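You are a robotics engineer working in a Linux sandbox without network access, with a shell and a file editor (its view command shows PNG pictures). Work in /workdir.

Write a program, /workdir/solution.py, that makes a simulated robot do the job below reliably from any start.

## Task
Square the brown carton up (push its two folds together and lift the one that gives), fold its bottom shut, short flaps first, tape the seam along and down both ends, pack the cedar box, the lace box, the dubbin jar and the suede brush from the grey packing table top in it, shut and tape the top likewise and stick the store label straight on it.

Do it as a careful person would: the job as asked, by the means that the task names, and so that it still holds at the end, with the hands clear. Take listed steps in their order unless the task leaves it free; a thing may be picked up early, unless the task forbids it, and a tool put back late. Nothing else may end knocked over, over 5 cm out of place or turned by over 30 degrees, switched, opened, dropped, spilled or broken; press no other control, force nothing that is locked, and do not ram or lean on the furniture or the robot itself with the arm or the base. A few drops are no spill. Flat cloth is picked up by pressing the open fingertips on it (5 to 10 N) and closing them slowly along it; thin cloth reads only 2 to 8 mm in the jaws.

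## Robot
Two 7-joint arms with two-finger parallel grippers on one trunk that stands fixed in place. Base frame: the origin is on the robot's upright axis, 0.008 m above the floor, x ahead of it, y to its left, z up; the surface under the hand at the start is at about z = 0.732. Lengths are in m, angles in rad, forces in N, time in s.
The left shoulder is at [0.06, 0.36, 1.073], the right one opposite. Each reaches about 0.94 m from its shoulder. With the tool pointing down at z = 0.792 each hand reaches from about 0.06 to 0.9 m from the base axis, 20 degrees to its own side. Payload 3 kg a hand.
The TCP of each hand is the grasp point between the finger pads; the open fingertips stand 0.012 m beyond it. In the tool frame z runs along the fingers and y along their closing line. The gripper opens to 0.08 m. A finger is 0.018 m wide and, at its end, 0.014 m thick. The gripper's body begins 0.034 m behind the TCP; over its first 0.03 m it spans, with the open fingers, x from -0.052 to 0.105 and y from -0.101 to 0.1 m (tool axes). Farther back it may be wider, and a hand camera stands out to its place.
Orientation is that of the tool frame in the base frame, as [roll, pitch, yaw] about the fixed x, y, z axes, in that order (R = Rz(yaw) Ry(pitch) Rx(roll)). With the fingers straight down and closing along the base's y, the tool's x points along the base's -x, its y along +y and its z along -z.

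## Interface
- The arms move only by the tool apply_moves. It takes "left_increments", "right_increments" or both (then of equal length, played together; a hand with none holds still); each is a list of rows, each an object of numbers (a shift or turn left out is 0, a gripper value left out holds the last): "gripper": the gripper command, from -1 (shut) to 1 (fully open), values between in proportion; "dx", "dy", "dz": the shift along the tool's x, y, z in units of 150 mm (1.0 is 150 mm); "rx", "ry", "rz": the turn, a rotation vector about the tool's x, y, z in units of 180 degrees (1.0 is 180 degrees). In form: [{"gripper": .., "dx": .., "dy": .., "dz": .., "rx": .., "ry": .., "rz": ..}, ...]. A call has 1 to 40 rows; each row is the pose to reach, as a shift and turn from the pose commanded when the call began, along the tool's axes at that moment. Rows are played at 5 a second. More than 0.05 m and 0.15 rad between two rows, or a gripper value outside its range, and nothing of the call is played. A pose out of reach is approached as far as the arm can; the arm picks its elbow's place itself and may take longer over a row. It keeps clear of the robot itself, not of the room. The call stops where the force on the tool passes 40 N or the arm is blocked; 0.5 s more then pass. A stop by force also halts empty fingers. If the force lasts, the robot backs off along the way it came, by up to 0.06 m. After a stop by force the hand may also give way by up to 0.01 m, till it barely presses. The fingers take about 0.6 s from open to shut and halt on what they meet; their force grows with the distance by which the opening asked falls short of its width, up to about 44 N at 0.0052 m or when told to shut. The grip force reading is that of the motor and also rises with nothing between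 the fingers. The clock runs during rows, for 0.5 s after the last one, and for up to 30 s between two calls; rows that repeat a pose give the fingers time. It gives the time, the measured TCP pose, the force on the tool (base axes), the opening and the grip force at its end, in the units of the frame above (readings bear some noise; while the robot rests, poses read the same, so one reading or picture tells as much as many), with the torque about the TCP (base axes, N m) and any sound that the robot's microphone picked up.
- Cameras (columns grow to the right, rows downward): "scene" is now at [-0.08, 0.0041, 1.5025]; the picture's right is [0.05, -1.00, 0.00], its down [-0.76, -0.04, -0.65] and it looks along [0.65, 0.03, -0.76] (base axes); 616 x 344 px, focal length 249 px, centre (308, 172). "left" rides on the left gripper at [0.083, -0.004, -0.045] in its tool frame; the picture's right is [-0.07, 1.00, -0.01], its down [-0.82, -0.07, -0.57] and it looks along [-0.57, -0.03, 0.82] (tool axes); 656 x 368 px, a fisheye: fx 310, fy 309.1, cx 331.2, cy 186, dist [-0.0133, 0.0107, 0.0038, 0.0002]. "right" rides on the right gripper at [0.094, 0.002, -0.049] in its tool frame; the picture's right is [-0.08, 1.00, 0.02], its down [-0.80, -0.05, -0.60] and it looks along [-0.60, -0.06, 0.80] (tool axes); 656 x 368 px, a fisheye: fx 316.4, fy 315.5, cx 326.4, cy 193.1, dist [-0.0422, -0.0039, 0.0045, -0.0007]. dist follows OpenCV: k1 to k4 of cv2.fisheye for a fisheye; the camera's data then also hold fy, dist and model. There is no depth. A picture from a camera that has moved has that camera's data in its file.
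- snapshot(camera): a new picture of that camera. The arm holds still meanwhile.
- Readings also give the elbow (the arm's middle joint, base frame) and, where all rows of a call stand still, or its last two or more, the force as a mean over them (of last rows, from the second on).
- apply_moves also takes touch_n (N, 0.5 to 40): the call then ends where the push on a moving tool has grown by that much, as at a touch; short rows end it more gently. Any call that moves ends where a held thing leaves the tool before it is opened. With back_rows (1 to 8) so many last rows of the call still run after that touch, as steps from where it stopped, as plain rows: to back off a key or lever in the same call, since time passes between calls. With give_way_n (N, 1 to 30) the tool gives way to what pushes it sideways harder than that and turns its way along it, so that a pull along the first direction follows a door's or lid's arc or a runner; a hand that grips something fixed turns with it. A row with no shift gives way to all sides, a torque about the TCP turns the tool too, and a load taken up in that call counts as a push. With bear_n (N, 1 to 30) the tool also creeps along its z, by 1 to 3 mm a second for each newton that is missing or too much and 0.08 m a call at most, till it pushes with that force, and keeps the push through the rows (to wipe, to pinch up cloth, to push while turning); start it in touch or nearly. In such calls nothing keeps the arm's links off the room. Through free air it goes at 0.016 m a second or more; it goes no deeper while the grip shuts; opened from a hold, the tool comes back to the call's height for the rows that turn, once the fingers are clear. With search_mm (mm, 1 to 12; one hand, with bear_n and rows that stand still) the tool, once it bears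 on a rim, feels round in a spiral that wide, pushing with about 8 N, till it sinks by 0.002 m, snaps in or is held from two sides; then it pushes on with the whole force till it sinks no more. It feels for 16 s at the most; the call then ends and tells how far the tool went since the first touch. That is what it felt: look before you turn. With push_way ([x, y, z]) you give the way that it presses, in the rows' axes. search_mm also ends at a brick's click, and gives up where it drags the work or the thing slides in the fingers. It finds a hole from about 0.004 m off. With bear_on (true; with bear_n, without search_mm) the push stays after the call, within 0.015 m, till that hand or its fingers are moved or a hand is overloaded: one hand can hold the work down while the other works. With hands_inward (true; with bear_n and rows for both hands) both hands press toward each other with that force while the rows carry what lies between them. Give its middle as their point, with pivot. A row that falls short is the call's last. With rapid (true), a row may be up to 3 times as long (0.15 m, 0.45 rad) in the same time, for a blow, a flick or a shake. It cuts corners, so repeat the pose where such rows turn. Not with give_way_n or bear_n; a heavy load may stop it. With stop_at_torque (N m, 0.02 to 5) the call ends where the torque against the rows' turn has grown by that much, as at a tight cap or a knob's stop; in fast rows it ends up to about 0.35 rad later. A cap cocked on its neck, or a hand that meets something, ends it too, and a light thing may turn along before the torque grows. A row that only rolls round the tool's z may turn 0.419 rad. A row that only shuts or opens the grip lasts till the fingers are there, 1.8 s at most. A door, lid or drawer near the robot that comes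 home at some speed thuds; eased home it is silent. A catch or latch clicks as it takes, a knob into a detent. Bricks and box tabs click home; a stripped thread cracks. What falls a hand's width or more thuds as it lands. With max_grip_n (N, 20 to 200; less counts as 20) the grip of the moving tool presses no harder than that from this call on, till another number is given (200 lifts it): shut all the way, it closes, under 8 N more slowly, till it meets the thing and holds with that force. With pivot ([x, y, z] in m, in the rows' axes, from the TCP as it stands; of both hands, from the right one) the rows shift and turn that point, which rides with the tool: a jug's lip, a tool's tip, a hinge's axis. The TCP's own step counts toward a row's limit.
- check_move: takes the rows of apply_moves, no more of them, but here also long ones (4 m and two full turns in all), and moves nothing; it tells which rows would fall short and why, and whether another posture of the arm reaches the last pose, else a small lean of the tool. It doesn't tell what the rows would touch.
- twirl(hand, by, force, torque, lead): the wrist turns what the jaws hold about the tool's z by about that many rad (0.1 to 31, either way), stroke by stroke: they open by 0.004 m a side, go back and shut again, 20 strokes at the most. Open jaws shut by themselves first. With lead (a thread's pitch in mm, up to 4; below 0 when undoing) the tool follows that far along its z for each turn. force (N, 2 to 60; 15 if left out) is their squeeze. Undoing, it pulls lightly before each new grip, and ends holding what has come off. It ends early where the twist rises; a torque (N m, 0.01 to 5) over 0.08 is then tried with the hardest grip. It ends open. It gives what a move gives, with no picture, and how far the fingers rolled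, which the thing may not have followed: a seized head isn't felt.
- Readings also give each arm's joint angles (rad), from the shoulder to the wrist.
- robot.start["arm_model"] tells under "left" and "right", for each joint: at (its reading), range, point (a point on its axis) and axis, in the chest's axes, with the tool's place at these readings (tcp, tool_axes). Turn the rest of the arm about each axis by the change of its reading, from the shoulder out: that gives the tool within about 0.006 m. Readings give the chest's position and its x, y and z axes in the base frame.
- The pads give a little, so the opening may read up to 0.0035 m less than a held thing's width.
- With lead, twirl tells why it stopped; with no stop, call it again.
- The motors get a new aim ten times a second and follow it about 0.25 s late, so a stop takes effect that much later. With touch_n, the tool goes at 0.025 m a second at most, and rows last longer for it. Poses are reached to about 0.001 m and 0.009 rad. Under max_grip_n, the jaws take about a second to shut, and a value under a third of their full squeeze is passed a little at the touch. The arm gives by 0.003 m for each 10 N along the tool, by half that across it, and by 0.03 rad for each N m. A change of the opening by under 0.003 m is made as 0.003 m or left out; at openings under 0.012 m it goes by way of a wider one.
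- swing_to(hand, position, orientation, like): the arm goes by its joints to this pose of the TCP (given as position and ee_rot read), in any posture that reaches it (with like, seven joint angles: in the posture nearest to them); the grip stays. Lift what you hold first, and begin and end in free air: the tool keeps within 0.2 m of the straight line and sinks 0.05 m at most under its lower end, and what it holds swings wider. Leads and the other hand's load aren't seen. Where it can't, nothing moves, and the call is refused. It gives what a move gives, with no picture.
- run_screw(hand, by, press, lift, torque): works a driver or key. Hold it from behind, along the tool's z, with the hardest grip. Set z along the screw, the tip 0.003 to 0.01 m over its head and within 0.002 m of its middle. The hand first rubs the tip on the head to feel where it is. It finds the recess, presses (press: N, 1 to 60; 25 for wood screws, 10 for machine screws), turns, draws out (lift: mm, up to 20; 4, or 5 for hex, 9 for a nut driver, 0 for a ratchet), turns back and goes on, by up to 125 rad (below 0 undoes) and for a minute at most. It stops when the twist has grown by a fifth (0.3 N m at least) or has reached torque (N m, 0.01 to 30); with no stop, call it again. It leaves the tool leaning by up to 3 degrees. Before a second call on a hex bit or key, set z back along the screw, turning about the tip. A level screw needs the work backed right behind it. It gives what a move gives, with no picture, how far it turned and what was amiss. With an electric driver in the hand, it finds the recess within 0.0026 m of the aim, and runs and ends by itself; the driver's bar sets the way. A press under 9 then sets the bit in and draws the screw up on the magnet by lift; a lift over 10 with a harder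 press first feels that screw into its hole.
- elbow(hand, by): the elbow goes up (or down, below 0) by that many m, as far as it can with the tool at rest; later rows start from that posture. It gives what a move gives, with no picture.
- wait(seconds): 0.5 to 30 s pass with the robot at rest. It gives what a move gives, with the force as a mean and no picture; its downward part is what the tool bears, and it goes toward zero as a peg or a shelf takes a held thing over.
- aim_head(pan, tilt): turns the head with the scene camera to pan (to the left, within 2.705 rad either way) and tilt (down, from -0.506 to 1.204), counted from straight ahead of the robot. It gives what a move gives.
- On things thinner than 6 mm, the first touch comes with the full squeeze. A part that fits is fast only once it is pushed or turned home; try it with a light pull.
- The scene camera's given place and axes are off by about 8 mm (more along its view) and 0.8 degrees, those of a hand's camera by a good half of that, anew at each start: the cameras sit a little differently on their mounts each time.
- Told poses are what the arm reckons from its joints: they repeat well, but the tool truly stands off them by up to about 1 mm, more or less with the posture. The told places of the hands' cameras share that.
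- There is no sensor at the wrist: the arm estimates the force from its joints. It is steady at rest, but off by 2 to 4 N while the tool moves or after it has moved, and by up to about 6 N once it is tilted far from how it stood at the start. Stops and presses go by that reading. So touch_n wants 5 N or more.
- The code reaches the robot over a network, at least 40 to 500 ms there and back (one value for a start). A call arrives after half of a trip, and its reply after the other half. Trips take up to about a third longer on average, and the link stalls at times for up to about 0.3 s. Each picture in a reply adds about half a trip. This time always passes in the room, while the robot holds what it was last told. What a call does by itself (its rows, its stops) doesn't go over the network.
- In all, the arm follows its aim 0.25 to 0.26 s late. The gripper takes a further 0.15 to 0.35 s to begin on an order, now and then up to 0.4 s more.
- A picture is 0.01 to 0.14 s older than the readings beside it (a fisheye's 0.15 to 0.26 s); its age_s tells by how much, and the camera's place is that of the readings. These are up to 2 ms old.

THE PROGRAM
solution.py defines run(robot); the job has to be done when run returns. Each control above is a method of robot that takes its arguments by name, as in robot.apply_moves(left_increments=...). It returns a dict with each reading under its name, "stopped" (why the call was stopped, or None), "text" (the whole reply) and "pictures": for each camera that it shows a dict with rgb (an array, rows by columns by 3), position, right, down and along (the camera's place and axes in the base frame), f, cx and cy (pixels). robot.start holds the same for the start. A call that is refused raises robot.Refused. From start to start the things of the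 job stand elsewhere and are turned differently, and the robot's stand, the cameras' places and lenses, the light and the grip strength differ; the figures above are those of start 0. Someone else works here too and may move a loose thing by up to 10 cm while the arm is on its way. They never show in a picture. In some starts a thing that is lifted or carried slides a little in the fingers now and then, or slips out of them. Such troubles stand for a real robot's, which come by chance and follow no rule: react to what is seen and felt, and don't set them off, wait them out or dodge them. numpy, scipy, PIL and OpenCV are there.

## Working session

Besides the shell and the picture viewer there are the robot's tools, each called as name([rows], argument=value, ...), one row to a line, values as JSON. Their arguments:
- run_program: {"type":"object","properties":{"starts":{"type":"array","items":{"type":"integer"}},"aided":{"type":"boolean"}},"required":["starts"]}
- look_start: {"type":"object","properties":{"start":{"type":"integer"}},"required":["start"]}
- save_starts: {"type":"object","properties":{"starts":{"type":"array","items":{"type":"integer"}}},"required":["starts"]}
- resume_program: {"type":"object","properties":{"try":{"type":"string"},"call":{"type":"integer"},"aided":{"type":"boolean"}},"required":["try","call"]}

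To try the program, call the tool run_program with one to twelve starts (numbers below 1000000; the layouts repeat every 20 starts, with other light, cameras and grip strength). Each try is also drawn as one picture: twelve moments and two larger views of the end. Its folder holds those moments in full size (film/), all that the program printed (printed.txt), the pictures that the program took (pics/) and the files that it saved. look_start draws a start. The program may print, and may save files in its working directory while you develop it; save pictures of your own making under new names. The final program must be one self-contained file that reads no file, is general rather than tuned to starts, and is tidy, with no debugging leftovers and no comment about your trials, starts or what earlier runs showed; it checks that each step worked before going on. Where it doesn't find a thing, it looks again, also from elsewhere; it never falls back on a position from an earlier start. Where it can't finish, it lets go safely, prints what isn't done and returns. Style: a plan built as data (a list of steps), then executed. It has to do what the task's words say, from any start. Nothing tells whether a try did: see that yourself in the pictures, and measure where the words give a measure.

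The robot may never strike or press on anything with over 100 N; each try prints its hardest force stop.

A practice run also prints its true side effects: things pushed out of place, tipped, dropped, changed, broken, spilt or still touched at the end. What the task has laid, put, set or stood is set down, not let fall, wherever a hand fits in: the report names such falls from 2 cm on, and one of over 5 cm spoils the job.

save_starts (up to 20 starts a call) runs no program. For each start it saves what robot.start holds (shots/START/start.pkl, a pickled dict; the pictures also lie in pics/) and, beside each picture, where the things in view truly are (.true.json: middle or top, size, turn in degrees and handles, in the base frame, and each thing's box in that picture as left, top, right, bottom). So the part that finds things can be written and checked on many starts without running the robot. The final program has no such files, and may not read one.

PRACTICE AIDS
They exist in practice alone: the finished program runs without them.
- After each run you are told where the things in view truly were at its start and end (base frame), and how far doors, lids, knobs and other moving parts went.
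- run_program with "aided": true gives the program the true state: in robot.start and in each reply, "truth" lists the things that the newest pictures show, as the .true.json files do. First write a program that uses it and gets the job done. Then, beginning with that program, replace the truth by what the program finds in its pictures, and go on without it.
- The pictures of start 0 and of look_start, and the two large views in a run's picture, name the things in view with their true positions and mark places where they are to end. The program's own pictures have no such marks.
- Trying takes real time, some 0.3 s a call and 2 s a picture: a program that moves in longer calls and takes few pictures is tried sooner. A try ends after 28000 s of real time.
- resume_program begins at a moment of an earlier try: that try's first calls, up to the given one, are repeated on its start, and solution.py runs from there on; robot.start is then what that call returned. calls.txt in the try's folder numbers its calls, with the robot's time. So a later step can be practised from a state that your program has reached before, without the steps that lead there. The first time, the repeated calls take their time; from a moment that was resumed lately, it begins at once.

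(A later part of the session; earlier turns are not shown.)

```bash
cd /workdir/dev; for f in e10 e11 e13 e17 flip e18 e19; do echo "#### $f"; cat $f.py; done
```

```text
#### e10
def cen(d, k): return np.array(d['brown carton' + (' ' + k if k else '')]['centre'])
def run(robot):
    b = Bot(robot); d = allt(b, ('scene', 'left'))
    L, Rr = cen(d, 'left wall'), cen(d, 'right wall'); u = unit(Rr - L); v = np.cross(Z, u)
    def pose(W, n, a, r=0.042, off=0.0175, t=42):
        s, c = np.sin(np.radians(a)), np.cos(np.radians(a)); H = W + 0.002 * n + 0.047 * Z - 0.008 * v
        R = frame(n * np.sin(np.radians(t)) - Z * np.cos(np.radians(t)), x=-v)
        return (H + r * (s * n + c * Z) + off * (-c * n + s * Z), R, 0)
    def mv(aa, **k):
        b.go(left=[pose(L, u, a, **k) for a in aa], right=[pose(Rr, -u, a, **k) for a in aa], step=0.012, hold=2)
    mv([0], off=0.03)
    for a in (90, 90, 110, 120, 130, 140):
        mv(list(range(20, a, 15)) + [a]); print(a, b.last['left_ft_force'], b.last['right_ft_force'], ang(b))
        if max(np.linalg.norm(b.last[h + '_ft_force']) for h in ('left', 'right')) > 22: break
        mv(range(a, 29, -15)); print('   rel', ang(b))
    mv(range(a, -1, -15)); mv([0], off=0.04); print('   rel', ang(b))
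    b.go(left=[pose(L, u, 0, r=0.15, off=0.08)], right=[pose(Rr, -u, 0, r=0.15, off=0.08)])
#### e11
def shut_paths(top, e):
    s = np.cross(Z, e); Rh = lean(e, 0, s); R1 = lean(s, 60, -e); R2 = lean(e, 40, e)
    hold = [(top + 0.036 * s + z * Z, Rh, 0.08) for z in (0.13, 0.05, 0.008)]
    H1 = top - 0.075 * s + 0.07 * e; H2 = top + 0.075 * s - 0.06 * e
    f1 = [(arc(H1, s, 0, 0.06, 0.04), R1, 0)] + [(arc(H1, s, a, np.interp(a, [0, 30, 90], [0.06, 0.06, 0.04])), R1, 0) for a in range(0, 91, 15)]
    f2 = [(arc(H2, -s, 0, 0.066, 0.04), R2, 0)] + [(arc(H2, -s, a, np.interp(a, [0, 45, 90], [0.066, 0.066, 0.075])), R2, 0) for a in range(0, 91, 15)]
    return hold, f1, f2
def run(robot):
    b = Bot(robot); d = allt(b, ('scene', 'left'))
    L, Rr = cen(d, 'left wall'), cen(d, 'right wall'); u = unit(Rr - L); v = np.cross(Z, u); c = (L + Rr) / 2
    p = cen(d, 'back bottom flap') + 0.018 * Z; R = lean(u, 0, -u)
    b.go(left=[([0.45, 0.35, 1.1], DOWN, 0.08)], right=[(p + 0.1 * Z - 0.1 * v + 0.1 * u, R, 0.04)])
    b.go(right=[(p + 0.08 * Z, R, 0.04)]); b.go(right=[(p, R, 0.04)], step=0.015); b.go(right=[(p, R, 0)], hold=4)
    Q = rot(Z, -np.degrees(np.arctan2(u[1], u[0]))); c2 = np.array([0.62, 0, c[2]]); p2 = c2 + Q @ (p - c)
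    b.go(right=[(p + 0.02 * Z, R, 0), (p2 + 0.02 * Z, Q @ R, 0)], step=0.02); b.go(right=[(p2, Q @ R, 0)], step=0.004, hold=1)
    b.go(right=[(p2, Q @ R, 0.03)], hold=3); b.go(right=[(p2 + 0.1 * Z, Q @ R, 0.03), ([0.6, -0.25, 1.08], DOWN, 0)])
    d = allt(b, ('scene', 'left')); print(angles(d))
    L, Rr = cen(d, 'left wall'), cen(d, 'right wall'); e = unit(Rr - L); s = np.cross(Z, e); top = (L + Rr) / 2 + 0.0505 * Z; print(top, e)
    hold, f1, f2 = shut_paths(top, e)
    b.go(left=hold[:2], right=[(f1[0][0] - 0.05 * s, *f1[0][1:]), f1[0]]); b.go(left=hold[2:], step=0.01, hold=2); print('hold', *FF(b), ang(b))
    for w in f1[1:]:
        b.go(right=[w], step=0.01, hold=1); print(*FF(b), ang(b))
    b.go(right=[(f1[-1][0] - 0.003 * Z, *f1[-1][1:])], hold=1)
    b.go(left=[hold[0], (f2[0][0] + 0.08 * Z, *f2[0][1:]), f2[0]]); print('free', *FF(b), ang(b))
    for w in f2[1::2]:
        b.go(left=[w], step=0.01, hold=1); print(*FF(b), ang(b))
    b.go(left=[(f2[-1][0] - 0.006 * Z, *f2[-1][1:])], step=0.003, hold=1)
    b.go(right=[(f1[-1][0] + 0.03 * Z - 0.02 * s, *f1[-1][1:]), ([0.6, -0.3, 1.05], DOWN, 0.06)]); print(*FF(b), angles(allt(b, ('scene', 'left'))))
#### e13
def shut_paths(top, e):
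    s = np.cross(Z, e); Rh = lean(e, 0, s); R1 = lean(rot(Z, -15) @ s, 33, rot(Z, -15) @ -s)
    hold = lambda z: (top + 0.038 * s + z * Z, Rh, 0.08)
    H1 = top - 0.075 * s + 0.065 * e; H2 = top + 0.075 * s - 0.065 * e
    f1 = lambda a, off=0.0: (arc(H1, s, a, np.interp(a, [0, 12, 35, 55, 90], [0.083, 0.079, 0.077, 0.074, 0.070]), off + np.interp(a, [0, 40, 55, 90], [0.0, 0.0035, 0.0045, 0.014])) - R1 @ [-0.009, 0, 0.011], R1, 0)
    def f2(a, off=0.0):
        R = rot(e, -np.interp(a, [0, 50, 85], [33, 30, 0])) @ lean(e, 30, -e)
        return (arc(H2, -s, a, np.interp(a, [0, 12, 35, 55, 90], [0.077, 0.074, 0.074, 0.075, 0.075]), off + 0.0035) - R @ [0.009, 0, 0.011], R, 0)
    return hold, f1, f2
def run(robot):
    b = Bot(robot); d = allt(b, ('scene', 'left'))
    L, Rr = cen(d, 'left wall'), cen(d, 'right wall'); e = unit(Rr - L); s = np.cross(Z, e); top = (L + Rr) / 2 + 0.0505 * Z; print(top, e)
    hold, f1, f2 = shut_paths(top, e)
    b.go(left=[hold(0.13), hold(0.05)], right=[f1(0, 0.06), f1(0, 0.025)]); b.go(left=[hold(0.004)], step=0.01)
    b.go(right=[f1(a) for a in (0, 12, 24, 36, 48)], step=0.006, hold=1); b.go(left=[hold(0.13)], step=0.015)
    b.go(right=[f1(a) for a in (60, 75, 90)] + [f1(90, -0.005)], step=0.006, hold=1); print(*FF(b), ang(b))
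    b.go(left=[(f2(0, 0.03)[0] + 0.08 * Z, *f2(0)[1:]), f2(0, 0.03)])
    for a in (0, 24, 48, 72, 90):
        b.go(left=[f2(max(a - 12, 0)), f2(a)], step=0.006, turn=0.06, hold=1); print(a, *FF(b), ang(b))
    b.go(left=[f2(90, -0.008)], step=0.003, hold=1)
    b.go(right=[(f1(90)[0] + 0.03 * Z - 0.02 * s, *f1(90)[1:]), ([0.58, -0.33, 1.0], DOWN, 0.06)]); d = allt(b, ('scene', 'left', 'right')); print(*FF(b), angles(d))
    g = d['red tape gun']; G = rot(Z, g['yaw']); R = G @ DOWN; p = np.array(g['centre']) + G @ [-0.048, -0.017, 0.004]
    b.go(right=[(p + 0.1 * Z, R, 0.06), (p + 0.03 * Z, R, 0.06)]); b.go(right=[(p, R, 0.06)], step=0.006); b.go(right=[(p, R, 0)], hold=4)
    b.go(right=[(p + 0.2 * Z, R, 0)]); print(b.last['right_gripper_width'])
    b.go(right=[(*gunpose(top + 0.15 * e - 0.2 * s + 0.03 * Z, e, 88)[2:], 0), (*gunpose(top + 0.15 * e + 0.0 * Z, e, 88)[2:], 0)], hold=2); d = allt(b, ('scene', 'left')); print(*FF(b), d['red tape gun'], b.last['right_joint angles'])
#### e17
def run(robot):
    b = Bot(robot); zt = 0.737
    G = rot(Z, -44); R = G @ DOWN; p = np.array([0.55, -0.37, 0.766]) + G @ [-0.048, -0.017, 0.004]
    b.go(right=[(p + 0.2 * Z, R, 0), (p + 0.02 * Z, R, 0)]); b.go(right=[(p, R, 0)], step=0.002, hold=2); print(*FF(b)); b.go(right=[(p, R, 0.06)], hold=3); b.go(right=[(p + 0.2 * Z, R, 0.08)])
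    b.swing('left', [0.55, 0.3, 1.05], DOWN)
    d = allt(b); print(d['red tape gun'])
    e = rot(Z, 1) @ X; s = np.cross(Z, e); piv = np.array([0.6285, -0.004, 0.846])
    def mv(*aa, **k):
        b.go(left=[flip_pose(piv + z * Z, e, th, sq, side=1) for z, th, sq in aa], right=[flip_pose(piv + z * Z, e, th, sq, side=-1) for z, th, sq in aa], **k)
    mv((0.15, 0, -0.04), (0.03, 0, -0.02), (0, 0, -0.008)); mv((0, 0, 0.002), step=0.002, hold=2); print(*FF(b), ang(b))
    mv((0.07, 0, 0.002), step=0.015, hold=1); print(*FF(b), ang(b))
    for t0 in (0, 45, 90, 135):
        mv(*[(0.07, t, 0.002) for t in range(t0 + 15, t0 + 46, 15)], turn=0.1, hold=1); print(*FF(b), ang(b))
    z = zt + 0.07 - 0.846
    mv((z + 0.012, 180, 0.002), step=0.015); mv((z, 180, 0.002), step=0.002, hold=2); print(*FF(b), ang(b))
    mv((z, 180, -0.02), step=0.01); mv((z + 0.18, 180, -0.06)); d = allt(b, ('scene', 'left', 'right')); print(angles(d))
#### flip
def flip_pose(c, e, th, grip, sq, lift, side, T=13):
    """c: table point under the carton's middle; grip: (along, below the taped face)"""
    s = np.cross(Z, e); Q = rot(s, th); t = np.radians(T * (1 - th / 90)); n = -side * s
    low = 0.1135 * abs(np.sin(np.radians(th))) + 0.0895 * abs(np.cos(np.radians(th)))
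    R = frame(n * np.cos(t) - Z * np.sin(t), x=-(Z * np.cos(t) + n * np.sin(t))); k = 1 if t > 0 else -1
    p = grip[0] * e + (0.0895 - grip[1]) * Z - n * (0.0785 - sq) + k * 0.009 * Z - R @ [-0.009 * k, 0, 0.012]
    return (c + (low + lift) * Z + Q @ p, Q @ R, 0.08)
#### e18
def run(robot):
    b = Bot(robot); zt = 0.737
    e = rot(Z, 1) @ X; s = np.cross(Z, e); c = np.array([0.6285, -0.004, zt])
    def mv(*aa, **k):
        b.go(left=[flip_pose(c, e, th, g, sq, z, 1) for z, th, sq in aa], right=[flip_pose(c, e, th, g, sq, z, -1) for z, th, sq in aa], **k)
    q = 0.0055; g = (-0.05, 0.025); mv((0.12, 0, -0.04))
    for t0, g in ((0, (-0.05, 0.025)), (90, (-0.05, 0.088))):
        mv((0, t0, -0.015)); mv((0, t0, -0.004), step=0.008); mv((0, t0, q), step=0.003, hold=1); print(*FF(b), ang(b))
        mv(*[(0.015, t, q) for t in range(t0, t0 + 91, 10)], turn=0.1, step=0.02, hold=1); print(*FF(b), ang(b))
        mv((0.005, t0 + 90, q), step=0.005); mv((0, t0 + 90, q), step=0.002, hold=1); print(*FF(b), ang(b), b.last['left_joint angles'], b.last['right_joint angles'])
        mv((0, t0 + 90, -0.015), step=0.005)
    mv((0.02, 180, -0.04), (0.2, 180, -0.1)); b.go(left=[([0.55, 0.25, 1.1], DOWN)], right=[([0.55, -0.25, 1.1], DOWN)]); d = allt(b, ('scene', 'left', 'right')); print(angles(d))
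#### e19
def run(robot):
    b = Bot(robot); zt = 0.737
    e = rot(Z, -1) @ X; s = np.cross(Z, e); top = np.array([0.627, -0.0025, zt + 0.1025])
    def P(side, a, r=0.062, off=0.016):
        n = side * s; R = lean(-n, 8, n)
        return (arc(top + 0.075 * n, n, a, r, off) + 0.0 * Z, R, 0)
    def mv(aa, **k): b.go(left=[P(1, a, **k) for a in aa], right=[P(-1, a, **k) for a in aa], step=0.012, hold=1)
    mv([0], r=0.16, off=0.018); mv([0], off=0.018); last = 0
    for a in (40, 70, 90, 105):
        mv(list(range(last, a, 15)) + [a]); print(a, *FF(b), ang(b, ('left', 'scene'))); last = int(a * 0.3)
        mv(list(range(a, last, -15)) + [last]); print('   rel', ang(b, ('left', 'scene')))
    mv([last], r=0.16)
    b.go(right=[([0.5, -0.3, 1.1], DOWN)], left=[([0.45, 0.15, 1.0], DOWN, 0.08)])
    p = np.array([0.424, 0.099, 0.781]); R = lean(e, 0, s)
    b.go(left=[(p + 0.2 * Z, R, 0.08), (p + 0.04 * Z, R, 0.08)]); b.go(left=[(p - 0.002 * Z, R, 0.08)], step=0.01); b.go(left=[(p - 0.002 * Z, R, 0)], hold=4)
    q = top + 0.05 * e + 0.045 * Z
    b.go(left=[(p + 0.26 * Z, R, 0), (q + 0.15 * Z, R, 0), (q, R, 0)], hold=1); print(*FF(b), b.last['left_gripper_width'])
    b.go(left=[(q, R, 0.07)], hold=3); print(b.last['text'][-300:]); b.go(left=[(q + 0.12 * Z, R, 0.07)]); print(allt(b, ('left',)).get('dubbin jar'))
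```

```bash
cd /workdir/dev; for f in e28 e29 e33 e35 e36 e37 e38; do echo "#### $f"; cat $f.py; done
```

```text
#### e28
def run(robot):
    b = Bot(robot); zt = 0.737
    def P(bb, a, ts, z, w, te=0.0):
        R = rot(s, -bb) @ rot(e, a) @ lean(e, 0, s); return (c + (0.074 * (R[:, 2] @ e) + te) * e + ts * s + z * Z, R, w)
    for nm, bb, a, pre, te, ts, z, off in (('suede brush', -33, 25, 17, 0, 0.017, 0.053, 0.02), ('cedar box', 0, 20, 12, 0.004, 0.013, 0.05, 0.015), ('lace box', -33, 15, 15, 0, 0.008, 0.072, 0.008), ('dubbin jar', 0, 8, 8, 0.003, 0.002, 0.083, 0)):
        c, e, d = where(b, zt); s = np.cross(Z, e); it = d[nm]; L, W, H = it['size']; x = rot(Z, it['yaw']) @ X
        if x @ [-0.7, 0.7, 0] < 0: x = -x
        if 'jar' in nm: x = s
        p = np.array(it['centre']) + off * x + (H / 2 - 0.004) * Z; x = rot(Z, 27) @ x if 'lace' in nm else x; R = lean(x, pre, x)
        b.go(left=[(p + 0.22 * Z, R, 0.075), (p + 0.04 * Z, R, 0.075)]); b.go(left=[(p, R, 0.075)], step=0.01); b.go(left=[(p, R, 0)], hold=5, max_grip_n=20); print(nm, b.last['left_gripper_width'])
        b.go(left=[(p + 0.22 * Z, R, 0), P(0, a, ts, 0.24, 0), P(0, a, ts, 0.16, 0)]); b.go(left=[P(0, a, ts, z + 0.015, 0)], step=0.012)
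        b.go(left=[P(bb * k, a, ts, z + 0.015 * (1 - k * k), 0, te * k) for k in (0.25, 0.5, 0.75, 1)], step=0.005, turn=0.06, hold=1); it = allt(b, ('left',))[nm]; print('  at', *FF(b), np.array(it['centre']) - c, it['foot_top_z'][0] - zt)
        b.go(left=[P(bb, a, ts, z, W + w, te) for w in (0.004, 0.008, 0.014)], hold=1)
        b.go(left=[P(bb * k, a, ts, z + dz, W + 0.014, te * k) for k, dz in ((1, 0.025), (0.66, 0.03), (0.33, 0.03), (0, 0.03))], step=0.01, turn=0.08)
        b.go(left=[P(0, a, ts, 0.2, 0.075)], step=0.02); c2, e2, d = where(b, zt); print('  end', np.array(d[nm]['centre']) - c2, d[nm]['yaw'], d[nm]['tilt'], c2 - c, e2)
    print(angles(d))
#### e29
def run(robot):
    b = Bot(robot); zt = 0.737
    def P(bb, a, ts, z, w, te=0.0):
        R = rot(s, -bb) @ rot(e, a) @ lean(e, 0, s); return (c + (0.074 * (R[:, 2] @ e) + te) * e + ts * s + z * Z, R, w)
    for nm, bb, a, pre, te, ts, z, off in (('lace box', -33, 15, 15, 0, 0.008, 0.072, 0.008), ('dubbin jar', 0, 8, 8, 0.003, 0.002, 0.083, 0)):
        c, e, d = where(b, zt); s = np.cross(Z, e); it = d[nm]; L, W, H = it['size']; print(c, e, it)
        if 'jar' in nm:
            x = s; p = np.array(it['centre']) + off * x + (H / 2 - 0.008) * Z; R = lean(x, pre, x)
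            b.go(left=[(p + 0.22 * Z, R, 0.075), (p + 0.04 * Z, R, 0.075)]); b.go(left=[(p, R, 0.075)], step=0.01); b.go(left=[(p, R, 0)], hold=5, max_grip_n=20); print(nm, b.last['left_gripper_width'])
        p, R = b.cmd['left']
        b.go(left=[(p + 0.22 * Z, R, 0), P(0, a, ts, 0.24, 0), P(0, a, ts, 0.16, 0)]); b.go(left=[P(0, a, ts, z + 0.015, 0)], step=0.012)
        b.go(left=[P(bb * k, a, ts, z + 0.015 * (1 - k * k), 0, te * k) for k in (0.25, 0.5, 0.75, 1)], step=0.005, turn=0.06, hold=1); it = allt(b, ('left',))[nm]; print('  at', *FF(b), np.array(it['centre']) - c, it['foot_top_z'][0] - zt, it['tilt'])
        b.go(left=[P(bb, a, ts, z, W + w, te) for w in (0.004, 0.008, 0.014)], hold=1)
        b.go(left=[P(bb * k, a, ts, z + dz, W + 0.014, te * k) for k, dz in ((1, 0.025), (0.66, 0.03), (0.33, 0.03), (0, 0.03))], step=0.01, turn=0.08)
        b.go(left=[P(0, a, ts, 0.2, 0.075)], step=0.02); c2, e2, d = where(b, zt); print('  end', np.array(d[nm]['centre']) - c2, d[nm]['yaw'], d[nm]['tilt'], c2 - c, e2)
    print(angles(d))
    for nm in ('suede brush', 'cedar box', 'lace box', 'dubbin jar'):
        if nm in d: print(nm, np.array(d[nm]['centre']) - c2, d[nm]['yaw'], d[nm]['tilt'], np.array(d[nm]['foot_top_z']) - zt)
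#### e33
def run(robot):
    b = Bot(robot); zt = 0.737
    c, e, d = where(b, zt); s = np.cross(Z, e); top = c + 0.1025 * Z
    def fl(cams=('scene',)):
        d = allt(b, cams); return ' '.join(f"{k.split()[2][0]}={v['now']:.0f}" for k, v in sorted(d.items()) if 'top flap' in k) + f" {d.get('brown carton', {}).get('centre')} {d.get('brown carton', {}).get('yaw')} F {FF(b)[0]} {FF(b)[1]}"
    def S(side, a, off=-0.0035, up=0.0):
        n = -side * e; t = 10 if side > 0 else 40; R = lean(n, t, side * s)
        nrm = np.cos(np.radians(a)) * n - np.sin(np.radians(a)) * Z
        r = np.interp(a, [0, 30, 80], [0.068 - 0.014 * np.sin(np.radians(t)), 0.066 - 0.014 * np.sin(np.radians(t + 30)), 0.043])
        return (arc(top - 0.11 * n - 0.0035 * Z, n, a, r, 0.0035 + 0.014 * abs(nrm @ R[:, 1]) + off) - 0.011 * R[:, 2] + up * Z, R, 0)
    def ms(*aa, **k): b.go(left=[S(1, a, **k) for a in aa], right=[S(-1, a, **k) for a in aa], step=0.01, hold=1); print(aa[-1], fl())
    b.go(left=[S(1, 0, 0.02, 0.025)], max_grip_n=200); b.go(right=[S(-1, 0, 0.03, 0.06)])
    ms(0, off=0.015); ms(0, 10, 20); ms(30, 45); ms(60, 75, 90); ms(105, 119); ms(90, 65, 45)
    b.go(left=[S(1, 45, up=0.06)], right=[S(-1, 45, up=0.06)]); b.go(right=[(top - 0.2 * s + 0.14 * Z, lean(s, 0, -s))])
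    c, e, d = where(b, zt); s = np.cross(Z, e); top = c + 0.1025 * Z; Rh = lean(e, 0, s)
    hold = lambda z: (top + 0.04 * s + z * Z, Rh, 0.08)
    def L1(a, up=0.0, de=0.047):
        t = np.interp(a, [-20, 20, 57, 90], [0, 33, 33, 8]); R = lean(s, t, -s)
        edge = arc(top - 0.075 * s + de * e, s, a, np.interp(a, [-25, -10], [0.076, 0.067]), 0.0035 + 0.018 * np.sin(np.radians(max(0, a + t - 90))))
        return (edge - R @ [-0.009, 0, np.interp(a, [-25, -10], [0.0, 0.012])] + up * Z, R, 0.08)
    def L2(a, up=0.0, de=-0.088):
        R = lean(e, 12, -e)
        edge = arc(top + 0.075 * s + de * e, -s, a, np.interp(a, [-5, 10, 30, 70], [0.076, 0.066, 0.066, 0.055]), 0.0035)
        return (edge - R @ [0.009, 0.02, np.interp(a, [-5, 10], [0.001, 0.012])] + up * Z, R, 0.04)
    b.go(left=[hold(0.1), hold(0.06)], right=[L1(-80, 0.14), L1(-80, 0.03)]); b.go(left=[hold(0.002)], step=0.01, hold=1); print('hold', fl(('left', 'scene')))
    for aa in ((-60, -45, -30, -15, 0), (15, 30, 48)):
        b.go(right=[L1(a) for a in aa], step=0.01, hold=1); print(aa[-1], fl())
    b.go(left=[hold(0.13)], step=0.02)
    b.go(right=[L1(a) for a in (57, 68, 79, 90)], step=0.008, hold=1); print(fl())
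    b.go(right=[L1(90, -0.0045)], step=0.002, hold=1); print(fl())
    b.go(left=[L2(-80, 0.12), L2(-80, 0.025)])
    for aa in ((-60, -45, -30, -15, 0), (15, 30, 45), (60, 75, 90)):
        b.go(left=[L2(a) for a in aa], step=0.01, hold=1); print(aa[-1], fl())
    b.go(left=[L2(90, -0.005)], step=0.002, hold=1); print(fl())
    b.go(right=[L1(90, 0.03), ([0.58, -0.33, 1.0], DOWN, 0.06)]); print(fl(('scene', 'left')))
    d = allt(b, ('scene', 'right')); g = d['red tape gun']; G = rot(Z, g['yaw']); R = G @ DOWN; p = np.array(g['centre']) + G @ [-0.048, -0.017, 0.004]
    b.go(right=[(p + 0.1 * Z, R, 0.06), (p + 0.03 * Z, R, 0.06)]); b.go(right=[(p, R, 0.06)], step=0.006); b.go(right=[(p, R, 0)], hold=4)
    b.go(right=[(p + 0.2 * Z, R, 0)]); print(b.last['right_gripper_width'])
    b.go(right=[(*gunpose(top + 0.15 * e - 0.2 * s + 0.03 * Z, e, 88)[2:], 0), (*gunpose(top + 0.15 * e + 0.0 * Z, e, 88)[2:], 0)], hold=2); print(fl(('scene', 'left')))
#### e35
def run(robot):
    b = Bot(robot); zt = 0.737
    e = rot(Z, -3) @ X; s = np.cross(Z, e); top = np.array([0.5645, -0.029, zt + 0.1025])
    def fl(cams=('scene',)):
        d = allt(b, cams); return ' '.join(f"{k.split()[2][0]}={v['now']:.0f}" for k, v in sorted(d.items()) if 'top flap' in k) + f" {d.get('brown carton', {}).get('centre')} {d.get('brown carton', {}).get('yaw')} F {FF(b)[0]} {FF(b)[1]}"
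    def L1(a, up=0.0, de=0.047):
        t = np.interp(a, [-20, 20, 57, 90], [0, 33, 33, 13]); R = lean(s, t, -s)
        edge = arc(top - 0.075 * s + de * e, s, a, np.interp(a, [-25, -10], [0.076, 0.065]), 0.0035 + 0.018 * np.sin(np.radians(max(0, a + t - 90))))
        return (edge - R @ [-0.009, 0, np.interp(a, [-25, -10], [0.0, 0.011])] + up * Z, R, 0.08)
    def L2(a, up=0.0, de=-0.085, t=30):
        R = lean(e, t, -e)
        edge = arc(top + 0.075 * s + de * e, -s, a, np.interp(a, [-5, 10, 30, 70], [0.076, 0.066, 0.066, 0.055]), 0.0035)
        return (edge - R @ [0.009, 0.02, np.interp(a, [-5, 10], [-0.002, 0.011])] + up * Z, R, 0.04)
    def bear(h, n, w):
        p, R = b.cmd[h]; b.go(**{h: [(p, R, w)]}, hold=5, bear_n=n, bear_on=True, push_way=list(map(float, R.T @ -Z))); print('bear', b.pose(h)[0] - p, b.last['text'][:160].replace('\n', '|'))
        b.cmd[h] = (b.pose(h)[0] - 0.0003 * n * Z, R)
    b.go(right=[L1(a) for a in (57, 68, 79, 90)] + [L1(90, -0.003)], step=0.008, hold=1); print(fl())
    bear('right', 14, 0.08); print(fl())
    b.go(left=[L2(-80, 0.12), L2(-80, 0.025)])
    for aa in ((-60, -45, -30, -15, 0), (15, 30, 45), (60, 75, 90)):
        b.go(left=[L2(a) for a in aa], step=0.01, hold=1); print(aa[-1], fl())
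    b.go(left=[L2(90, -0.005)], step=0.002, hold=1); print(fl())
    b.go(right=[L1(90, 0.03), ([0.58, -0.33, 1.0], DOWN, 0.06)]); print(fl(('scene', 'left')), b.pose('right')[0] - b.cmd['right'][0]); b.cmd['right'] = b.pose('right')
    b.go(left=[L2(90, -0.005, t=t) for t in (24, 18, 12)], turn=0.05, hold=1); print(fl()); bear('left', 14, 0.04)
    d = allt(b, ('scene', 'right')); g = d['red tape gun']; G = rot(Z, g['yaw']); R = G @ DOWN; p = np.array(g['centre']) + G @ [-0.048, -0.017, 0.004]
    b.go(right=[(p + 0.1 * Z, R, 0.06), (p + 0.03 * Z, R, 0.06)]); b.go(right=[(p, R, 0.06)], step=0.006); b.go(right=[(p, R, 0)], hold=4)
    b.go(right=[(p + 0.2 * Z, R, 0)]); print(b.last['right_gripper_width'])
    b.go(right=[(*gunpose(top + 0.15 * e - 0.2 * s + 0.03 * Z, e, 88)[2:], 0), (*gunpose(top + 0.15 * e + 0.0 * Z, e, 88)[2:], 0)], hold=2); print(fl(('scene', 'left')))
    c, e, d = where(b, zt); s = np.cross(Z, e); top = c + 0.106 * Z; r = 0.0125; W = 0.1135; print(c, e)
    def G(x, z, p=88): return (*gunpose(top + x * e + z * Z, e, p)[2:], 0)
    def roller():
        p, R = b.pose('right'); return p + R @ DOWN.T @ np.array([0.189, -0.033, -0.004]) - top
    b.go(right=[G(W + r + 0.02, -0.055)], step=0.015); b.go(right=[G(W + r + 0.003, -0.055)], step=0.006, hold=1); print('pre', *FF(b), b.last['right_moment'], roller())
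    b.go(right=[G(W + r - 0.009, -0.055)], step=0.003, hold=2); print('press', *FF(b), b.last['right_moment'], roller(), fl())
    b.go(right=[G(W + r - 0.009, -0.004)], step=0.008, hold=1); print('up', *FF(b), roller())
    b.go(right=[G(W - 0.007 + (r - 0.002) * np.cos(a), -0.002 + r * np.sin(a)) for a in np.radians([22, 45, 67, 90])], step=0.005, hold=1); print('corner', *FF(b), roller())
    b.go(right=[G(0.02, r - 0.002)], step=0.01, hold=1); print('top', *FF(b), roller(), fl())
    p, R = b.cmd['left']; b.go(left=[(p + 0.03 * Z, R)], step=0.01); b.go(left=[(p + [-0.03, 0.2, 0.06], R)]); b.cmd['left'] = b.pose('left'); print(fl())
    b.go(right=[G(-0.02, r - 0.003, 70), G(-0.06, r - 0.005, 52), G(-W + 0.004, r - 0.007, 40)], step=0.012, hold=1); print('near', *FF(b), roller(), fl())
    Rs = lean(-s, 10, s); q = top + 0.05 * e + 0.0 * s - Rs @ [0.009, 0, 0.011]
    b.go(left=[(q + 0.2 * s + 0.06 * Z, Rs, 0.06), (q + 0.03 * Z, Rs, 0.06)]); b.go(left=[(q, Rs, 0.06)], step=0.005); bear('left', 14, 0.06); print(fl())
    b.go(right=[G(-W + 0.006 - r * np.sin(a), -0.007 + r * np.cos(a), 40) for a in np.radians([22, 45, 67, 90])], step=0.005, hold=1); print('corner', *FF(b), roller())
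    b.go(right=[G(-W - r + 0.006, -0.058, 35)], step=0.008, hold=1); print('down', *FF(b), roller(), fl())
    b.go(right=[G(-W - r - 0.02, -0.05, 35), G(-W - r - 0.03, 0.05, 45)], step=0.015)
    b.go(left=[(q + 0.05 * Z, Rs, 0.08), (q + 0.15 * Z + 0.05 * s, Rs, 0.08)]); b.cmd['left'] = b.pose('left')
    p, R, g = G(-W - r - 0.03, 0.05, 45); b.go(right=[(p - 0.25 * s, R, g)]); print(fl(('left', 'scene')))
    for eye, at in (([0.74, 0.1, 0.98], [0.65, -0.03, 0.82]), ([0.36, 0.05, 0.97], [0.48, -0.03, 0.82])):
        q, Q = lookpose('left', np.array(eye), at, down=Z)
        try: b.swing('left', q, Q); d = allt(b, ('left',))
        except Exception as x: print(x)
#### e36
def run(robot):
    b = Bot(robot); zt = 0.737
    e = rot(Z, -3) @ X; s = np.cross(Z, e); top = np.array([0.565, -0.028, zt + 0.106]); r = 0.0125; W = 0.1135
    def fl(cams=('scene',)):
        d = allt(b, cams); return f" {d.get('brown carton', {}).get('centre')} {d.get('brown carton', {}).get('yaw')} F {FF(b)[0]} {FF(b)[1]} {b.last['right_gripper_width']}"
    def G(x, z, p=88): return (*gunpose(top + x * e + z * Z, e, p)[2:], 0)
    def roller():
        p, R = b.pose('right'); return p + R @ DOWN.T @ np.array([0.189, -0.033, -0.004]) - top
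    b.cmd['right'] = G(-W + 0.004, r - 0.007, 40)[:2]
    b.go(right=[G(-W - 0.008, r - 0.007, 40), G(-W - r - 0.005, -0.002, 38), G(-W - r - 0.005, -0.005, 35)], step=0.005, hold=1); print('out', *FF(b), roller())
    b.go(right=[G(-W - r + 0.006, -0.005, 35)], step=0.003, hold=1); print('in', *FF(b), roller(), fl())
    b.go(right=[G(-W - r + 0.006, -0.05, 35)], step=0.008, hold=1); print('down', *FF(b), roller(), fl())
    b.go(right=[G(-W - r - 0.02, -0.05, 35), G(-W - r - 0.02, 0.05, 45)], step=0.015)
    q, Rs = b.cmd['left']
    b.go(left=[(q + 0.05 * Z, Rs, 0.08), (q + 0.15 * Z + 0.15 * s, Rs, 0.08)]); b.cmd['left'] = b.pose('left')
    Gr = rot(Z, -44); R = Gr @ DOWN; p = np.array([0.55, -0.37, 0.766]) + Gr @ [-0.048, -0.017, 0.004]
    b.go(right=[G(0.05, 0.06, 60), (p + 0.2 * Z, R, 0), (p + 0.02 * Z, R, 0)]); b.go(right=[(p, R, 0)], step=0.002, hold=2); print(*FF(b)); b.go(right=[(p, R, 0.06)], hold=3); b.go(right=[(p + 0.2 * Z, R, 0.08)])
    q, Q = lookpose('left', np.array([0.36, 0.05, 0.97]), [0.48, -0.03, 0.82], down=Z); b.swing('left', q, Q); b.note(robot.wait(seconds=0.5)); d = allt(b, ('left', 'scene'))
    b.swing('left', [0.5, 0.3, 1.05], DOWN); print(d['red tape gun']); l = d['store label']; print(l)
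    lx = rot(Z, l['yaw']) @ X; c = np.array(l['centre'])
    for k in (np.cross(Z, lx), -lx):
        k = k if k @ [-1, -1, 0] > 0 else -k
        b.go(right=[(c + 0.1 * Z, lean(k, 0, k), 0.08)], hold=1); d = allt(b, ('right',))
    print([k for k in d])
#### e37
def run(robot):
    b = Bot(robot); zt = 0.737
    o = rot(Z, 152) @ X; c = np.array([0.383, -0.528, 0.812]); w = np.cross(Z, o)
    def lab():
        d = allt(b, ('right',)).get('store label'); return (np.array([o, w, Z]) @ (d['centre'] - c)).round(3), d['yaw'], d['tilt'], d['size'], d['foot_top_z'], FF(b)[1], b.last['right_gripper_width']
    R = lean(-w, 57, o); y = R[:, 1] * np.sign(R[2, 1])
    def P(x, z, g): return (c + 0.0355 * o + x * w + z * Z + y * g / 2, R, g)     # pad centre of the lower finger
    b.go(right=[(c + 0.15 * Z + 0.1 * X, b.cmd['right'][1], 0.03)])
    b.swing('right', *P(0.08, 0.06, 0.02)[:2]); print(b.last['right_joint angles'])
    b.go(right=[P(0.06, 0.003, 0.02)], step=0.01); b.go(right=[P(0.045, -0.003, 0.02), P(0.03, -0.003, 0.02)], step=0.004, hold=2); print(lab(), b.last['right_joint angles'])
    for z, g in ((0.003, 0.02), (0.008, 0.02), (0.016, 0.02), (0.028, 0.014), (0.033, 0)):
        b.go(right=[P(0.03 - 0.06 + np.sqrt(0.06 ** 2 - z * z), z, g)], step=0.003, hold=3); print(z, g, lab())
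    b.go(right=[P(0.02, 0.07, 0)], step=0.006, hold=1); print(lab())
    b.go(right=[P(0.02, 0.13, 0)], step=0.01, hold=1); print(lab())
#### e38
def run(robot):
    b = Bot(robot); zt = 0.737
    e = rot(Z, -3) @ X; s = np.cross(Z, e); top = np.array([0.5665, -0.028, zt + 0.106])
    def lab(cams=('right', 'left')):
        d = allt(b, cams).get('store label'); return (np.array([e, s, Z]) @ (d['centre'] - top)).round(3), d['yaw'], d['tilt'], np.array(d['foot_top_z']) - top[2], *FF(b), [l for l in T.split('\n') if 'heard' in l]
    R = rot(s, 6) @ frame(s, y=Z)
    def P(z, g, out=0.0): return (top - 0.0355 * e - (0.066 + out) * s + (z + g / 2) * Z, R, g)
    p, R0 = b.cmd['right']
    b.go(right=[(p + [0.15, 0.1, 0.03], R0, 0), P(0.1, 0, 0.1), P(0.05, 0)], hold=1); T = b.last['text']; print(lab(), b.last['right_joint angles'])
    b.go(right=[P(0.018, 0)], step=0.004, hold=1); T = b.last['text']; print(lab())
    Rl = lean(-s, 15, s)
    def L(x, z, y=-0.036, g=0): return (top + x * e + y * s + z * Z - Rl @ [0.009, 0, 0.011], Rl, g)
    b.go(left=[L(0.03, 0.1, 0.1), L(0.03, 0.02)]); b.go(left=[L(0.03, -0.003)], step=0.004, hold=2); T = b.last['text']; print('press', lab())
    b.go(right=[P(0.018, 0.014)], hold=3); T = b.last['text']; print('open', lab())
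    b.go(right=[P(0.018, 0.014, 0.03)], step=0.004, hold=1); T = b.last['text']; print('out', lab())
    b.go(right=[P(0.05, 0.08, 0.12)])
    b.go(left=[L(0.03, 0.03)], step=0.01); T = b.last['text']; print('lift', lab())
    for x in (0.0, -0.03):
        b.go(left=[L(x, 0.015), L(x, -0.003), L(x, -0.003), L(x, -0.003), L(x, 0.015)], step=0.005); T = b.last['text']; print(x, lab())
    b.go(left=[L(0, 0.12, 0, 0.08)], hold=1); print(lab())
```

```bash
cd /workdir/dev; for f in cam m kin col lay k6; do echo "#### $f"; cat $f.py; done
```

```text
#### cam
import numpy as np, cv2, json
from PIL import Image
class Cam:
    def __init__(s, d):
        s.rgb = d.get('rgb'); s.p = np.array(d['position'], float)
        s.R = np.array([d['right'], d['down'], d['along']], float)
        s.f = np.array([d['f'], d.get('fy', d['f'])], float); s.c = np.array([d['cx'], d['cy']], float)
        s.k = np.array(d['dist'], float) if 'dist' in d else None
    def px(s, P):
        q = (np.asarray(P, float) - s.p) @ s.R.T
        if s.k is None: return q[..., :2] / q[..., 2:] * s.f + s.c
        r = np.hypot(q[..., 0], q[..., 1]); t = np.arctan2(r, q[..., 2]); t2 = t * t
        d = t * (1 + t2 * (s.k[0] + t2 * (s.k[1] + t2 * (s.k[2] + t2 * s.k[3]))))
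        return q[..., :2] * (d / np.maximum(r, 1e-9))[..., None] * s.f + s.c
    def ray(s, uv):
        m = (np.asarray(uv, float) - s.c) / s.f
        if s.k is None: q = np.concatenate([m, np.ones_like(m[..., :1])], -1)
        else:
            d = np.linalg.norm(m, axis=-1); t = d.copy()
            for _ in range(10):
                t2 = t * t; t = d / (1 + t2 * (s.k[0] + t2 * (s.k[1] + t2 * (s.k[2] + t2 * s.k[3]))))
            q = np.concatenate([m * (np.sin(t) / np.maximum(d, 1e-9))[..., None], np.cos(t)[..., None]], -1)
        q = q @ s.R
        return q / np.linalg.norm(q, axis=-1, keepdims=True)
    def on(s, uv, z):
        r = s.ray(uv); return s.p + r * ((z - s.p[2]) / r[..., 2])[..., None]
def load(f):
    f = f.replace('.png', ''); d = json.load(open(f + '.json')); d['rgb'] = np.array(Image.open(f + '.png').convert('RGB')); return Cam(d)
def ortho(c, o, u, v, ur, vr, res=0.0005, grid=0.01, gamma=1):
    a = np.arange(ur[0], ur[1], res); b = np.arange(vr[1], vr[0], -res)
    P = np.asarray(o) + a[None, :, None] * np.asarray(u) + b[:, None, None] * np.asarray(v)
    m = c.px(P).astype(np.float32)
    im = cv2.remap(c.rgb, m[..., 0], m[..., 1], cv2.INTER_CUBIC)
    if gamma != 1: im = (255 * (im / 255.) ** gamma).astype(np.uint8)
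    if grid:
        g = im.copy()
        for k in range(int(np.ceil(ur[0] / grid)), int(ur[1] / grid) + 1):
            x = int(round((k * grid - ur[0]) / res)); cv2.line(g, (x, 0), (x, len(b)), (0, 255, 255) if k % 5 else (255, 0, 255), 1)
        for k in range(int(np.ceil(vr[0] / grid)), int(vr[1] / grid) + 1):
            y = int(round((vr[1] - k * grid) / res)); cv2.line(g, (0, y), (len(a), y), (0, 255, 255) if k % 5 else (255, 0, 255), 1)
        im = cv2.addWeighted(im, 0.75, g, 0.25, 0)
        for k in range(int(np.ceil(ur[0] / grid)), int(ur[1] / grid) + 1):
            if k % 5 == 0: cv2.putText(im, f'{k*grid*1000:.0f}', (int(round((k * grid - ur[0]) / res)) + 2, 12), 0, 0.45, (255, 255, 0), 1)
        for k in range(int(np.ceil(vr[0] / grid)), int(vr[1] / grid) + 1):
            if k % 5 == 0: cv2.putText(im, f'{k*grid*1000:.0f}', (2, int(round((vr[1] - k * grid) / res)) - 2), 0, 0.45, (255, 255, 0), 1)
    return im
def save(ims, f='/tmp/a.png', cols=None):
    cols = cols or len(ims); w = max(i.shape[1] for i in ims); h = max(i.shape[0] for i in ims)
    W = np.zeros((h * ((len(ims) + cols - 1) // cols), w * cols, 3), np.uint8)
    for i, im in enumerate(ims): W[(i // cols) * h:(i // cols) * h + im.shape[0], (i % cols) * w:(i % cols) * w + im.shape[1]] = im
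    Image.fromarray(W).save(f)
#### m
#!/usr/bin/env python3
"""m.py out cols scale files... : montage"""
import sys
from PIL import Image, ImageDraw
out, cols, sc = sys.argv[1], int(sys.argv[2]), float(sys.argv[3])
fs = sys.argv[4:]
ims = [Image.open(f).convert('RGB') for f in fs]
ims = [im.resize((int(im.width*sc), int(im.height*sc)), Image.LANCZOS) for im in ims]
w = max(i.width for i in ims); h = max(i.height for i in ims)
W = Image.new('RGB', (w*cols, h*((len(ims)+cols-1)//cols)))
for i, im in enumerate(ims):
    ImageDraw.Draw(im).text((3, 3), fs[i].split('/')[-1], fill=(255, 255, 0))
    W.paste(im, ((i % cols)*w, (i//cols)*h))
W.save(out)
#### kin
import numpy as np, pickle
from scipy.spatial.transform import Rotation as Rot
from lib0 import *
S0 = pickle.load(open('/workdir/shots/0/start.pkl', 'rb'))
def rodr(a, t):
    K = np.array([[0, -a[2], a[1]], [a[2], 0, -a[0]], [-a[1], a[0], 0]]); return np.eye(3) + np.sin(t) * K + (1 - np.cos(t)) * K @ K
class Arm:
    def __init__(s, h, start=S0):
        m = start['arm_model'][h]; s.q0 = np.array(m['at']); s.lim = np.array(m['range']); c = np.array(start['chest position'])
        s.pt = np.array(m['point']) + c; s.ax = np.array([unit(a) for a in m['axis']]); s.tcp = np.array(m['tcp']) + c; s.R0 = np.array(m['tool_axes']).T
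    def fk(s, q):
        R = np.eye(3); t = np.zeros(3); P = []; A = []
        for i in range(7):
            p = R @ s.pt[i] + t; a = R @ s.ax[i]; P.append(p); A.append(a)
            Ri = rodr(a, q[i] - s.q0[i]); R = Ri @ R; t = Ri @ (t - p) + p
        return R @ s.tcp + t, R @ s.R0, np.array(P), np.array(A)
    def ik(s, p, R, q, it=60, pull=0.05):
        q = np.array(q, float); mid = s.lim.mean(1); half = (s.lim[:, 1] - s.lim[:, 0]) / 2
        for k in range(it):
            pp, RR, P, A = s.fk(q)
            e = np.r_[p - pp, 0.2 * Rot.from_matrix(R @ RR.T).as_rotvec()]
            J = np.vstack([np.cross(A, pp - P).T, 0.2 * A.T])
            Ji = J.T @ np.linalg.inv(J @ J.T + 1e-4 * np.eye(6))
            x = (q - mid) / half; g = -pull * (x ** 7) * 4 if k < it - 6 else 0 * x
            dq = Ji @ e + (np.eye(7) - Ji @ J) @ g
            q = np.clip(q + dq * min(1, 0.3 / (np.abs(dq).max() + 1e-9)), s.lim[:, 0], s.lim[:, 1])
        pp, RR, P, A = s.fk(q)
        return q, np.linalg.norm(p - pp) + 0.2 * Rot.from_matrix(R @ RR.T).magnitude()
    def follow(s, poses, q=None):
        q = s.q0 if q is None else q; p0, R0 = s.fk(q)[:2]; out = []
        for p, R in poses:
            p = np.array(p, float); rv = Rot.from_matrix(R0.T @ R).as_rotvec(); n = int(max(np.linalg.norm(p - p0) / 0.04, np.linalg.norm(rv) / 0.15)) + 1; worst = 0
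            for j in range(1, n + 1):
                q, e = s.ik(p0 + (p - p0) * j / n, R0 @ Rot.from_rotvec(rv * j / n).as_matrix(), q, it=12); worst = max(worst, e)
            p0, R0 = p, R; out.append((q.copy(), worst, s.margin(q)))
        return out
    def margin(s, q): return float(np.minimum(q - s.lim[:, 0], s.lim[:, 1] - q).min())
    def sols(s, p, R, n=14, seed=0):
        rs = np.random.RandomState(seed); out = []
        for i in range(n):
            q = s.q0.copy(); q[0] = np.arctan2(p[1] - s.pt[0][1], p[0] - s.pt[0][0]) + rs.uniform(-.6, .6); q[2] = rs.uniform(-.8, .8); q[4] = rs.uniform(-2.6, 2.6); q[5] = rs.uniform(0.3, 2.5); q[6] = rs.uniform(-2.5, 2.5)
            q, e = s.ik(np.array(p), R, np.clip(q, s.lim[:, 0], s.lim[:, 1]), it=70)
            if e < 0.002: out.append((s.margin(q), q))
        return sorted(out, key=lambda x: -x[0])
#### col
"""offline clearance checks: hands / arms / gun as point clouds"""
import numpy as np
from scipy.spatial import cKDTree
from lib0 import *
def boxpts(lo, hi, d=0.006):
    g = [np.linspace(a, b, max(2, int(np.ceil((b - a) / d)) + 1)) for a, b in zip(lo, hi)]
    P = np.stack(np.meshgrid(*g, indexing='ij'), -1); m = np.ones(P.shape[:3], bool); m[1:-1, 1:-1, 1:-1] = False
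    return P[m]
def cyl(c, r, z0, z1, d=0.008):
    a = np.linspace(0, 2 * np.pi, int(2 * np.pi * r / d) + 3); out = [np.c_[c[0] + r * np.cos(a), c[1] + r * np.sin(a), 0 * a + z] for z in np.linspace(z0, z1, int(abs(z1 - z0) / d) + 2)]
    for q in np.arange(d, r, d): out += [np.c_[c[0] + q * np.cos(a), c[1] + q * np.sin(a), 0 * a + z] for z in (z0, z1)]
    return np.vstack(out)
_H = {}
def hand(h, w):
    k = (h, round(w, 3))
    if k not in _H:
        m = 0.001; cx = 92 if h == 'left' else 103; a = w / 2 / m; B = lambda lo, hi: boxpts(np.array(lo) * m, np.array(hi) * m)
        tip = B([-9, a, -12], [9, a + 14, 11]); base = np.vstack([B([-10, a, -22], [10, a + 20, -12]), B([-10.5, a, -36], [10.5, a + 26, -22])])
        F = np.array([1, -1, 1]); t = np.linspace(0, 1, 8)[:, None]
        _H[k] = dict(tip=np.vstack([tip, tip * F]), finger=np.vstack([base, base * F]),
            palm=np.vstack([B([-21, -102, -60], [21, 102, -35]), B([-30, -102, -105], [30, 102, -60])]), box=B([-52, -15, -90], [-28, 15, -45]),
            cam=np.vstack([B([cx - 14, -17, -84], [cx + 16, 15, -52])] + [B([x - 6, -8, z - 7], [x + 6, 8, z + 7]) for x, z in (np.array([30, -100]) * (1 - t) + t * [cx - 12, -80])]),
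            wrist=cyl((0, 0), 0.046, -0.105, -0.26))
    return _H[k]
def gun():
    m = 0.001; B = lambda lo, hi: boxpts(np.array(lo) * m, np.array(hi) * m)
    return dict(roll=cyl((0.035, 0.0075), 0.055, -0.029, 0.029), roller=cyl((0.141, -0.05), 0.0125, -0.029, 0.029, 0.004), handle=B([-153, -28, -15], [-20, -6, 15]), nose=B([60, -50, -29], [135, -22, 29]))
def place(parts, p, R, pre=''): return {pre + k: P @ R.T + p for k, P in parts.items()}
def sdbox(P, c, R, half):
    q = np.abs((P - c) @ R) - half
def panels(top, e, short=(0, 0), long=(0, 0)):
    """top: centre of the plane of the long flaps' hinges; short = (+e, -e) flap angles, long = (+s, -s)"""
    s = np.cross(Z, e); out = {}; Rc = np.column_stack([e, s, Z])
    for nm, n, D, W, a, dz in (('S+', e, 0.11, 0.142, short[0], -0.0035), ('S-', -e, 0.11, 0.142, short[1], -0.0035), ('L+', s, 0.075, 0.22, long[0], 0), ('L-', -s, 0.075, 0.22, long[1], 0)):
        t = np.cross(Z, n); d = Z * np.cos(np.radians(a)) - n * np.sin(np.radians(a)); o = np.cross(t, d); H = top + D * n + dz * Z
        out[nm] = (H + 0.038 * d + 0.00175 * o, np.column_stack([o, t, d]), np.array([0.00175, W / 2, 0.038]))
        out['w' + nm] = (top + (D + 0.00175) * n - 0.0505 * Z, np.column_stack([n, t, Z]), np.array([0.00175, W / 2 + 0.004, 0.0505 + dz]))
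    return out
def clear(parts, boxes, skip=()):
    r = [(float(sdbox(P, *b).min()), k, n) for k, P in parts.items() if k not in skip for n, b in boxes.items()]
    return min(r)
def apart(A, B):
    return min((float(cKDTree(Q).query(P)[0].min()), a, b) for a, P in A.items() for b, Q in B.items())
def armpts(arm, q):
    p, R, P, A = arm.fk(q); out = []
    def foot(i, j):
        M = np.array([A[i], -A[j]]).T; t = np.linalg.lstsq(M, P[j] - P[i], rcond=None)[0]; return P[i] + t[0] * A[i]
    sh, el, wr, w7 = foot(0, 1), foot(3, 2), foot(4, 5), foot(6, 5)
    for a, b in ((sh - 0.33 * Z, sh), (sh, el), (el, wr), (wr, w7)): out += [a + (b - a) * t for t in np.linspace(0, 1, 12)]
    return np.array(out)     # radius ~0.065
#### lay
import json, glob, numpy as np
def things(s):
    T = {}
    for c in ('right', 'left', 'scene'):
        d = json.load(open(f'/workdir/shots/{s}/pics/000_{c}.true.json'))
        for x in (d if isinstance(d, list) else d.get('things', d)): T[x['name']] = x
    return T
def carton(T):
    if 'brown carton' in T:
        c = T['brown carton']; a = np.radians(c['yaw']); u = np.array([np.cos(a), np.sin(a)]); return np.array(c['centre'][:2]) - 0.11 * u, u
    l, k = np.array(T['brown carton left wall']['centre'][:2]), np.array(T['brown carton back wall']['centre'][:2]); u = (k - l) / np.linalg.norm(k - l)
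    return l - 0.075 * u, u
def outline(x, n=12):
    a = np.radians(x['yaw']); e = np.array([[np.cos(a), np.sin(a)], [-np.sin(a), np.cos(a)]]); g = np.linspace(-.5, .5, n)
    return np.array([np.array(x['centre'][:2]) + (i * x['size'][0]) * e[0] + (j * x['size'][1]) * e[1] for i in g for j in g])
if __name__ == '__main__':
    for s in range(20):
        T = things(s); A, u = carton(T); v = np.array([-u[1], u[0]]); out = []
        for k in ('red tape gun', 'cedar box', 'lace box', 'dubbin jar', 'suede brush'):
            if k not in T: out.append(k[:4] + '?'); continue
            P = outline(T[k]) - A; a, b = P @ u, P @ v; m = abs(b) < 0.11
            if m.any():
                if a[m].mean() > 0.18: out.append(f'{k[:4]} B+{a[m].min()-0.37:.2f}')
                else: out.append(f'{k[:4]} A-{-a[m].max():.2f}')
        print(s, (A + 0.185 * u).round(2), round(np.degrees(np.arctan2(u[1], u[0]))), out)
#### k6
from kin import *; from lay import *; from col import *
A = Arm('right')
print(A.pt.round(3), A.tcp, A.lim)
for k in range(20):
    T = things(k); l = T.get('store label'); 
    if not l: print(k, 'none'); continue
    c = np.array(l['centre']); o = rot(Z, l['yaw'] - 90) @ X; p = c + 0.036 * o; out = []
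    for az, ph in ((0, 35), (0, 50), (0, 65), (-45, 35), (45, 35), (-90, 35), (90, 35)):
        d = rot(Z, az) @ -o; z = d * np.cos(np.radians(ph)) - Z * np.sin(np.radians(ph)); best = []
        for sg in (1, -1):
            R = frame(z, y=sg * Z); S = A.sols(p, R, n=5); best.append(f'{S[0][0]:.2f}' if S else ' -- ')
        out.append('/'.join(best))
    g = T['red tape gun']; print(k, p[:2].round(2), round(l['yaw'] + 90), ' '.join(out), 'gun', np.round(g['centre'][:2], 2), g['yaw'])
```

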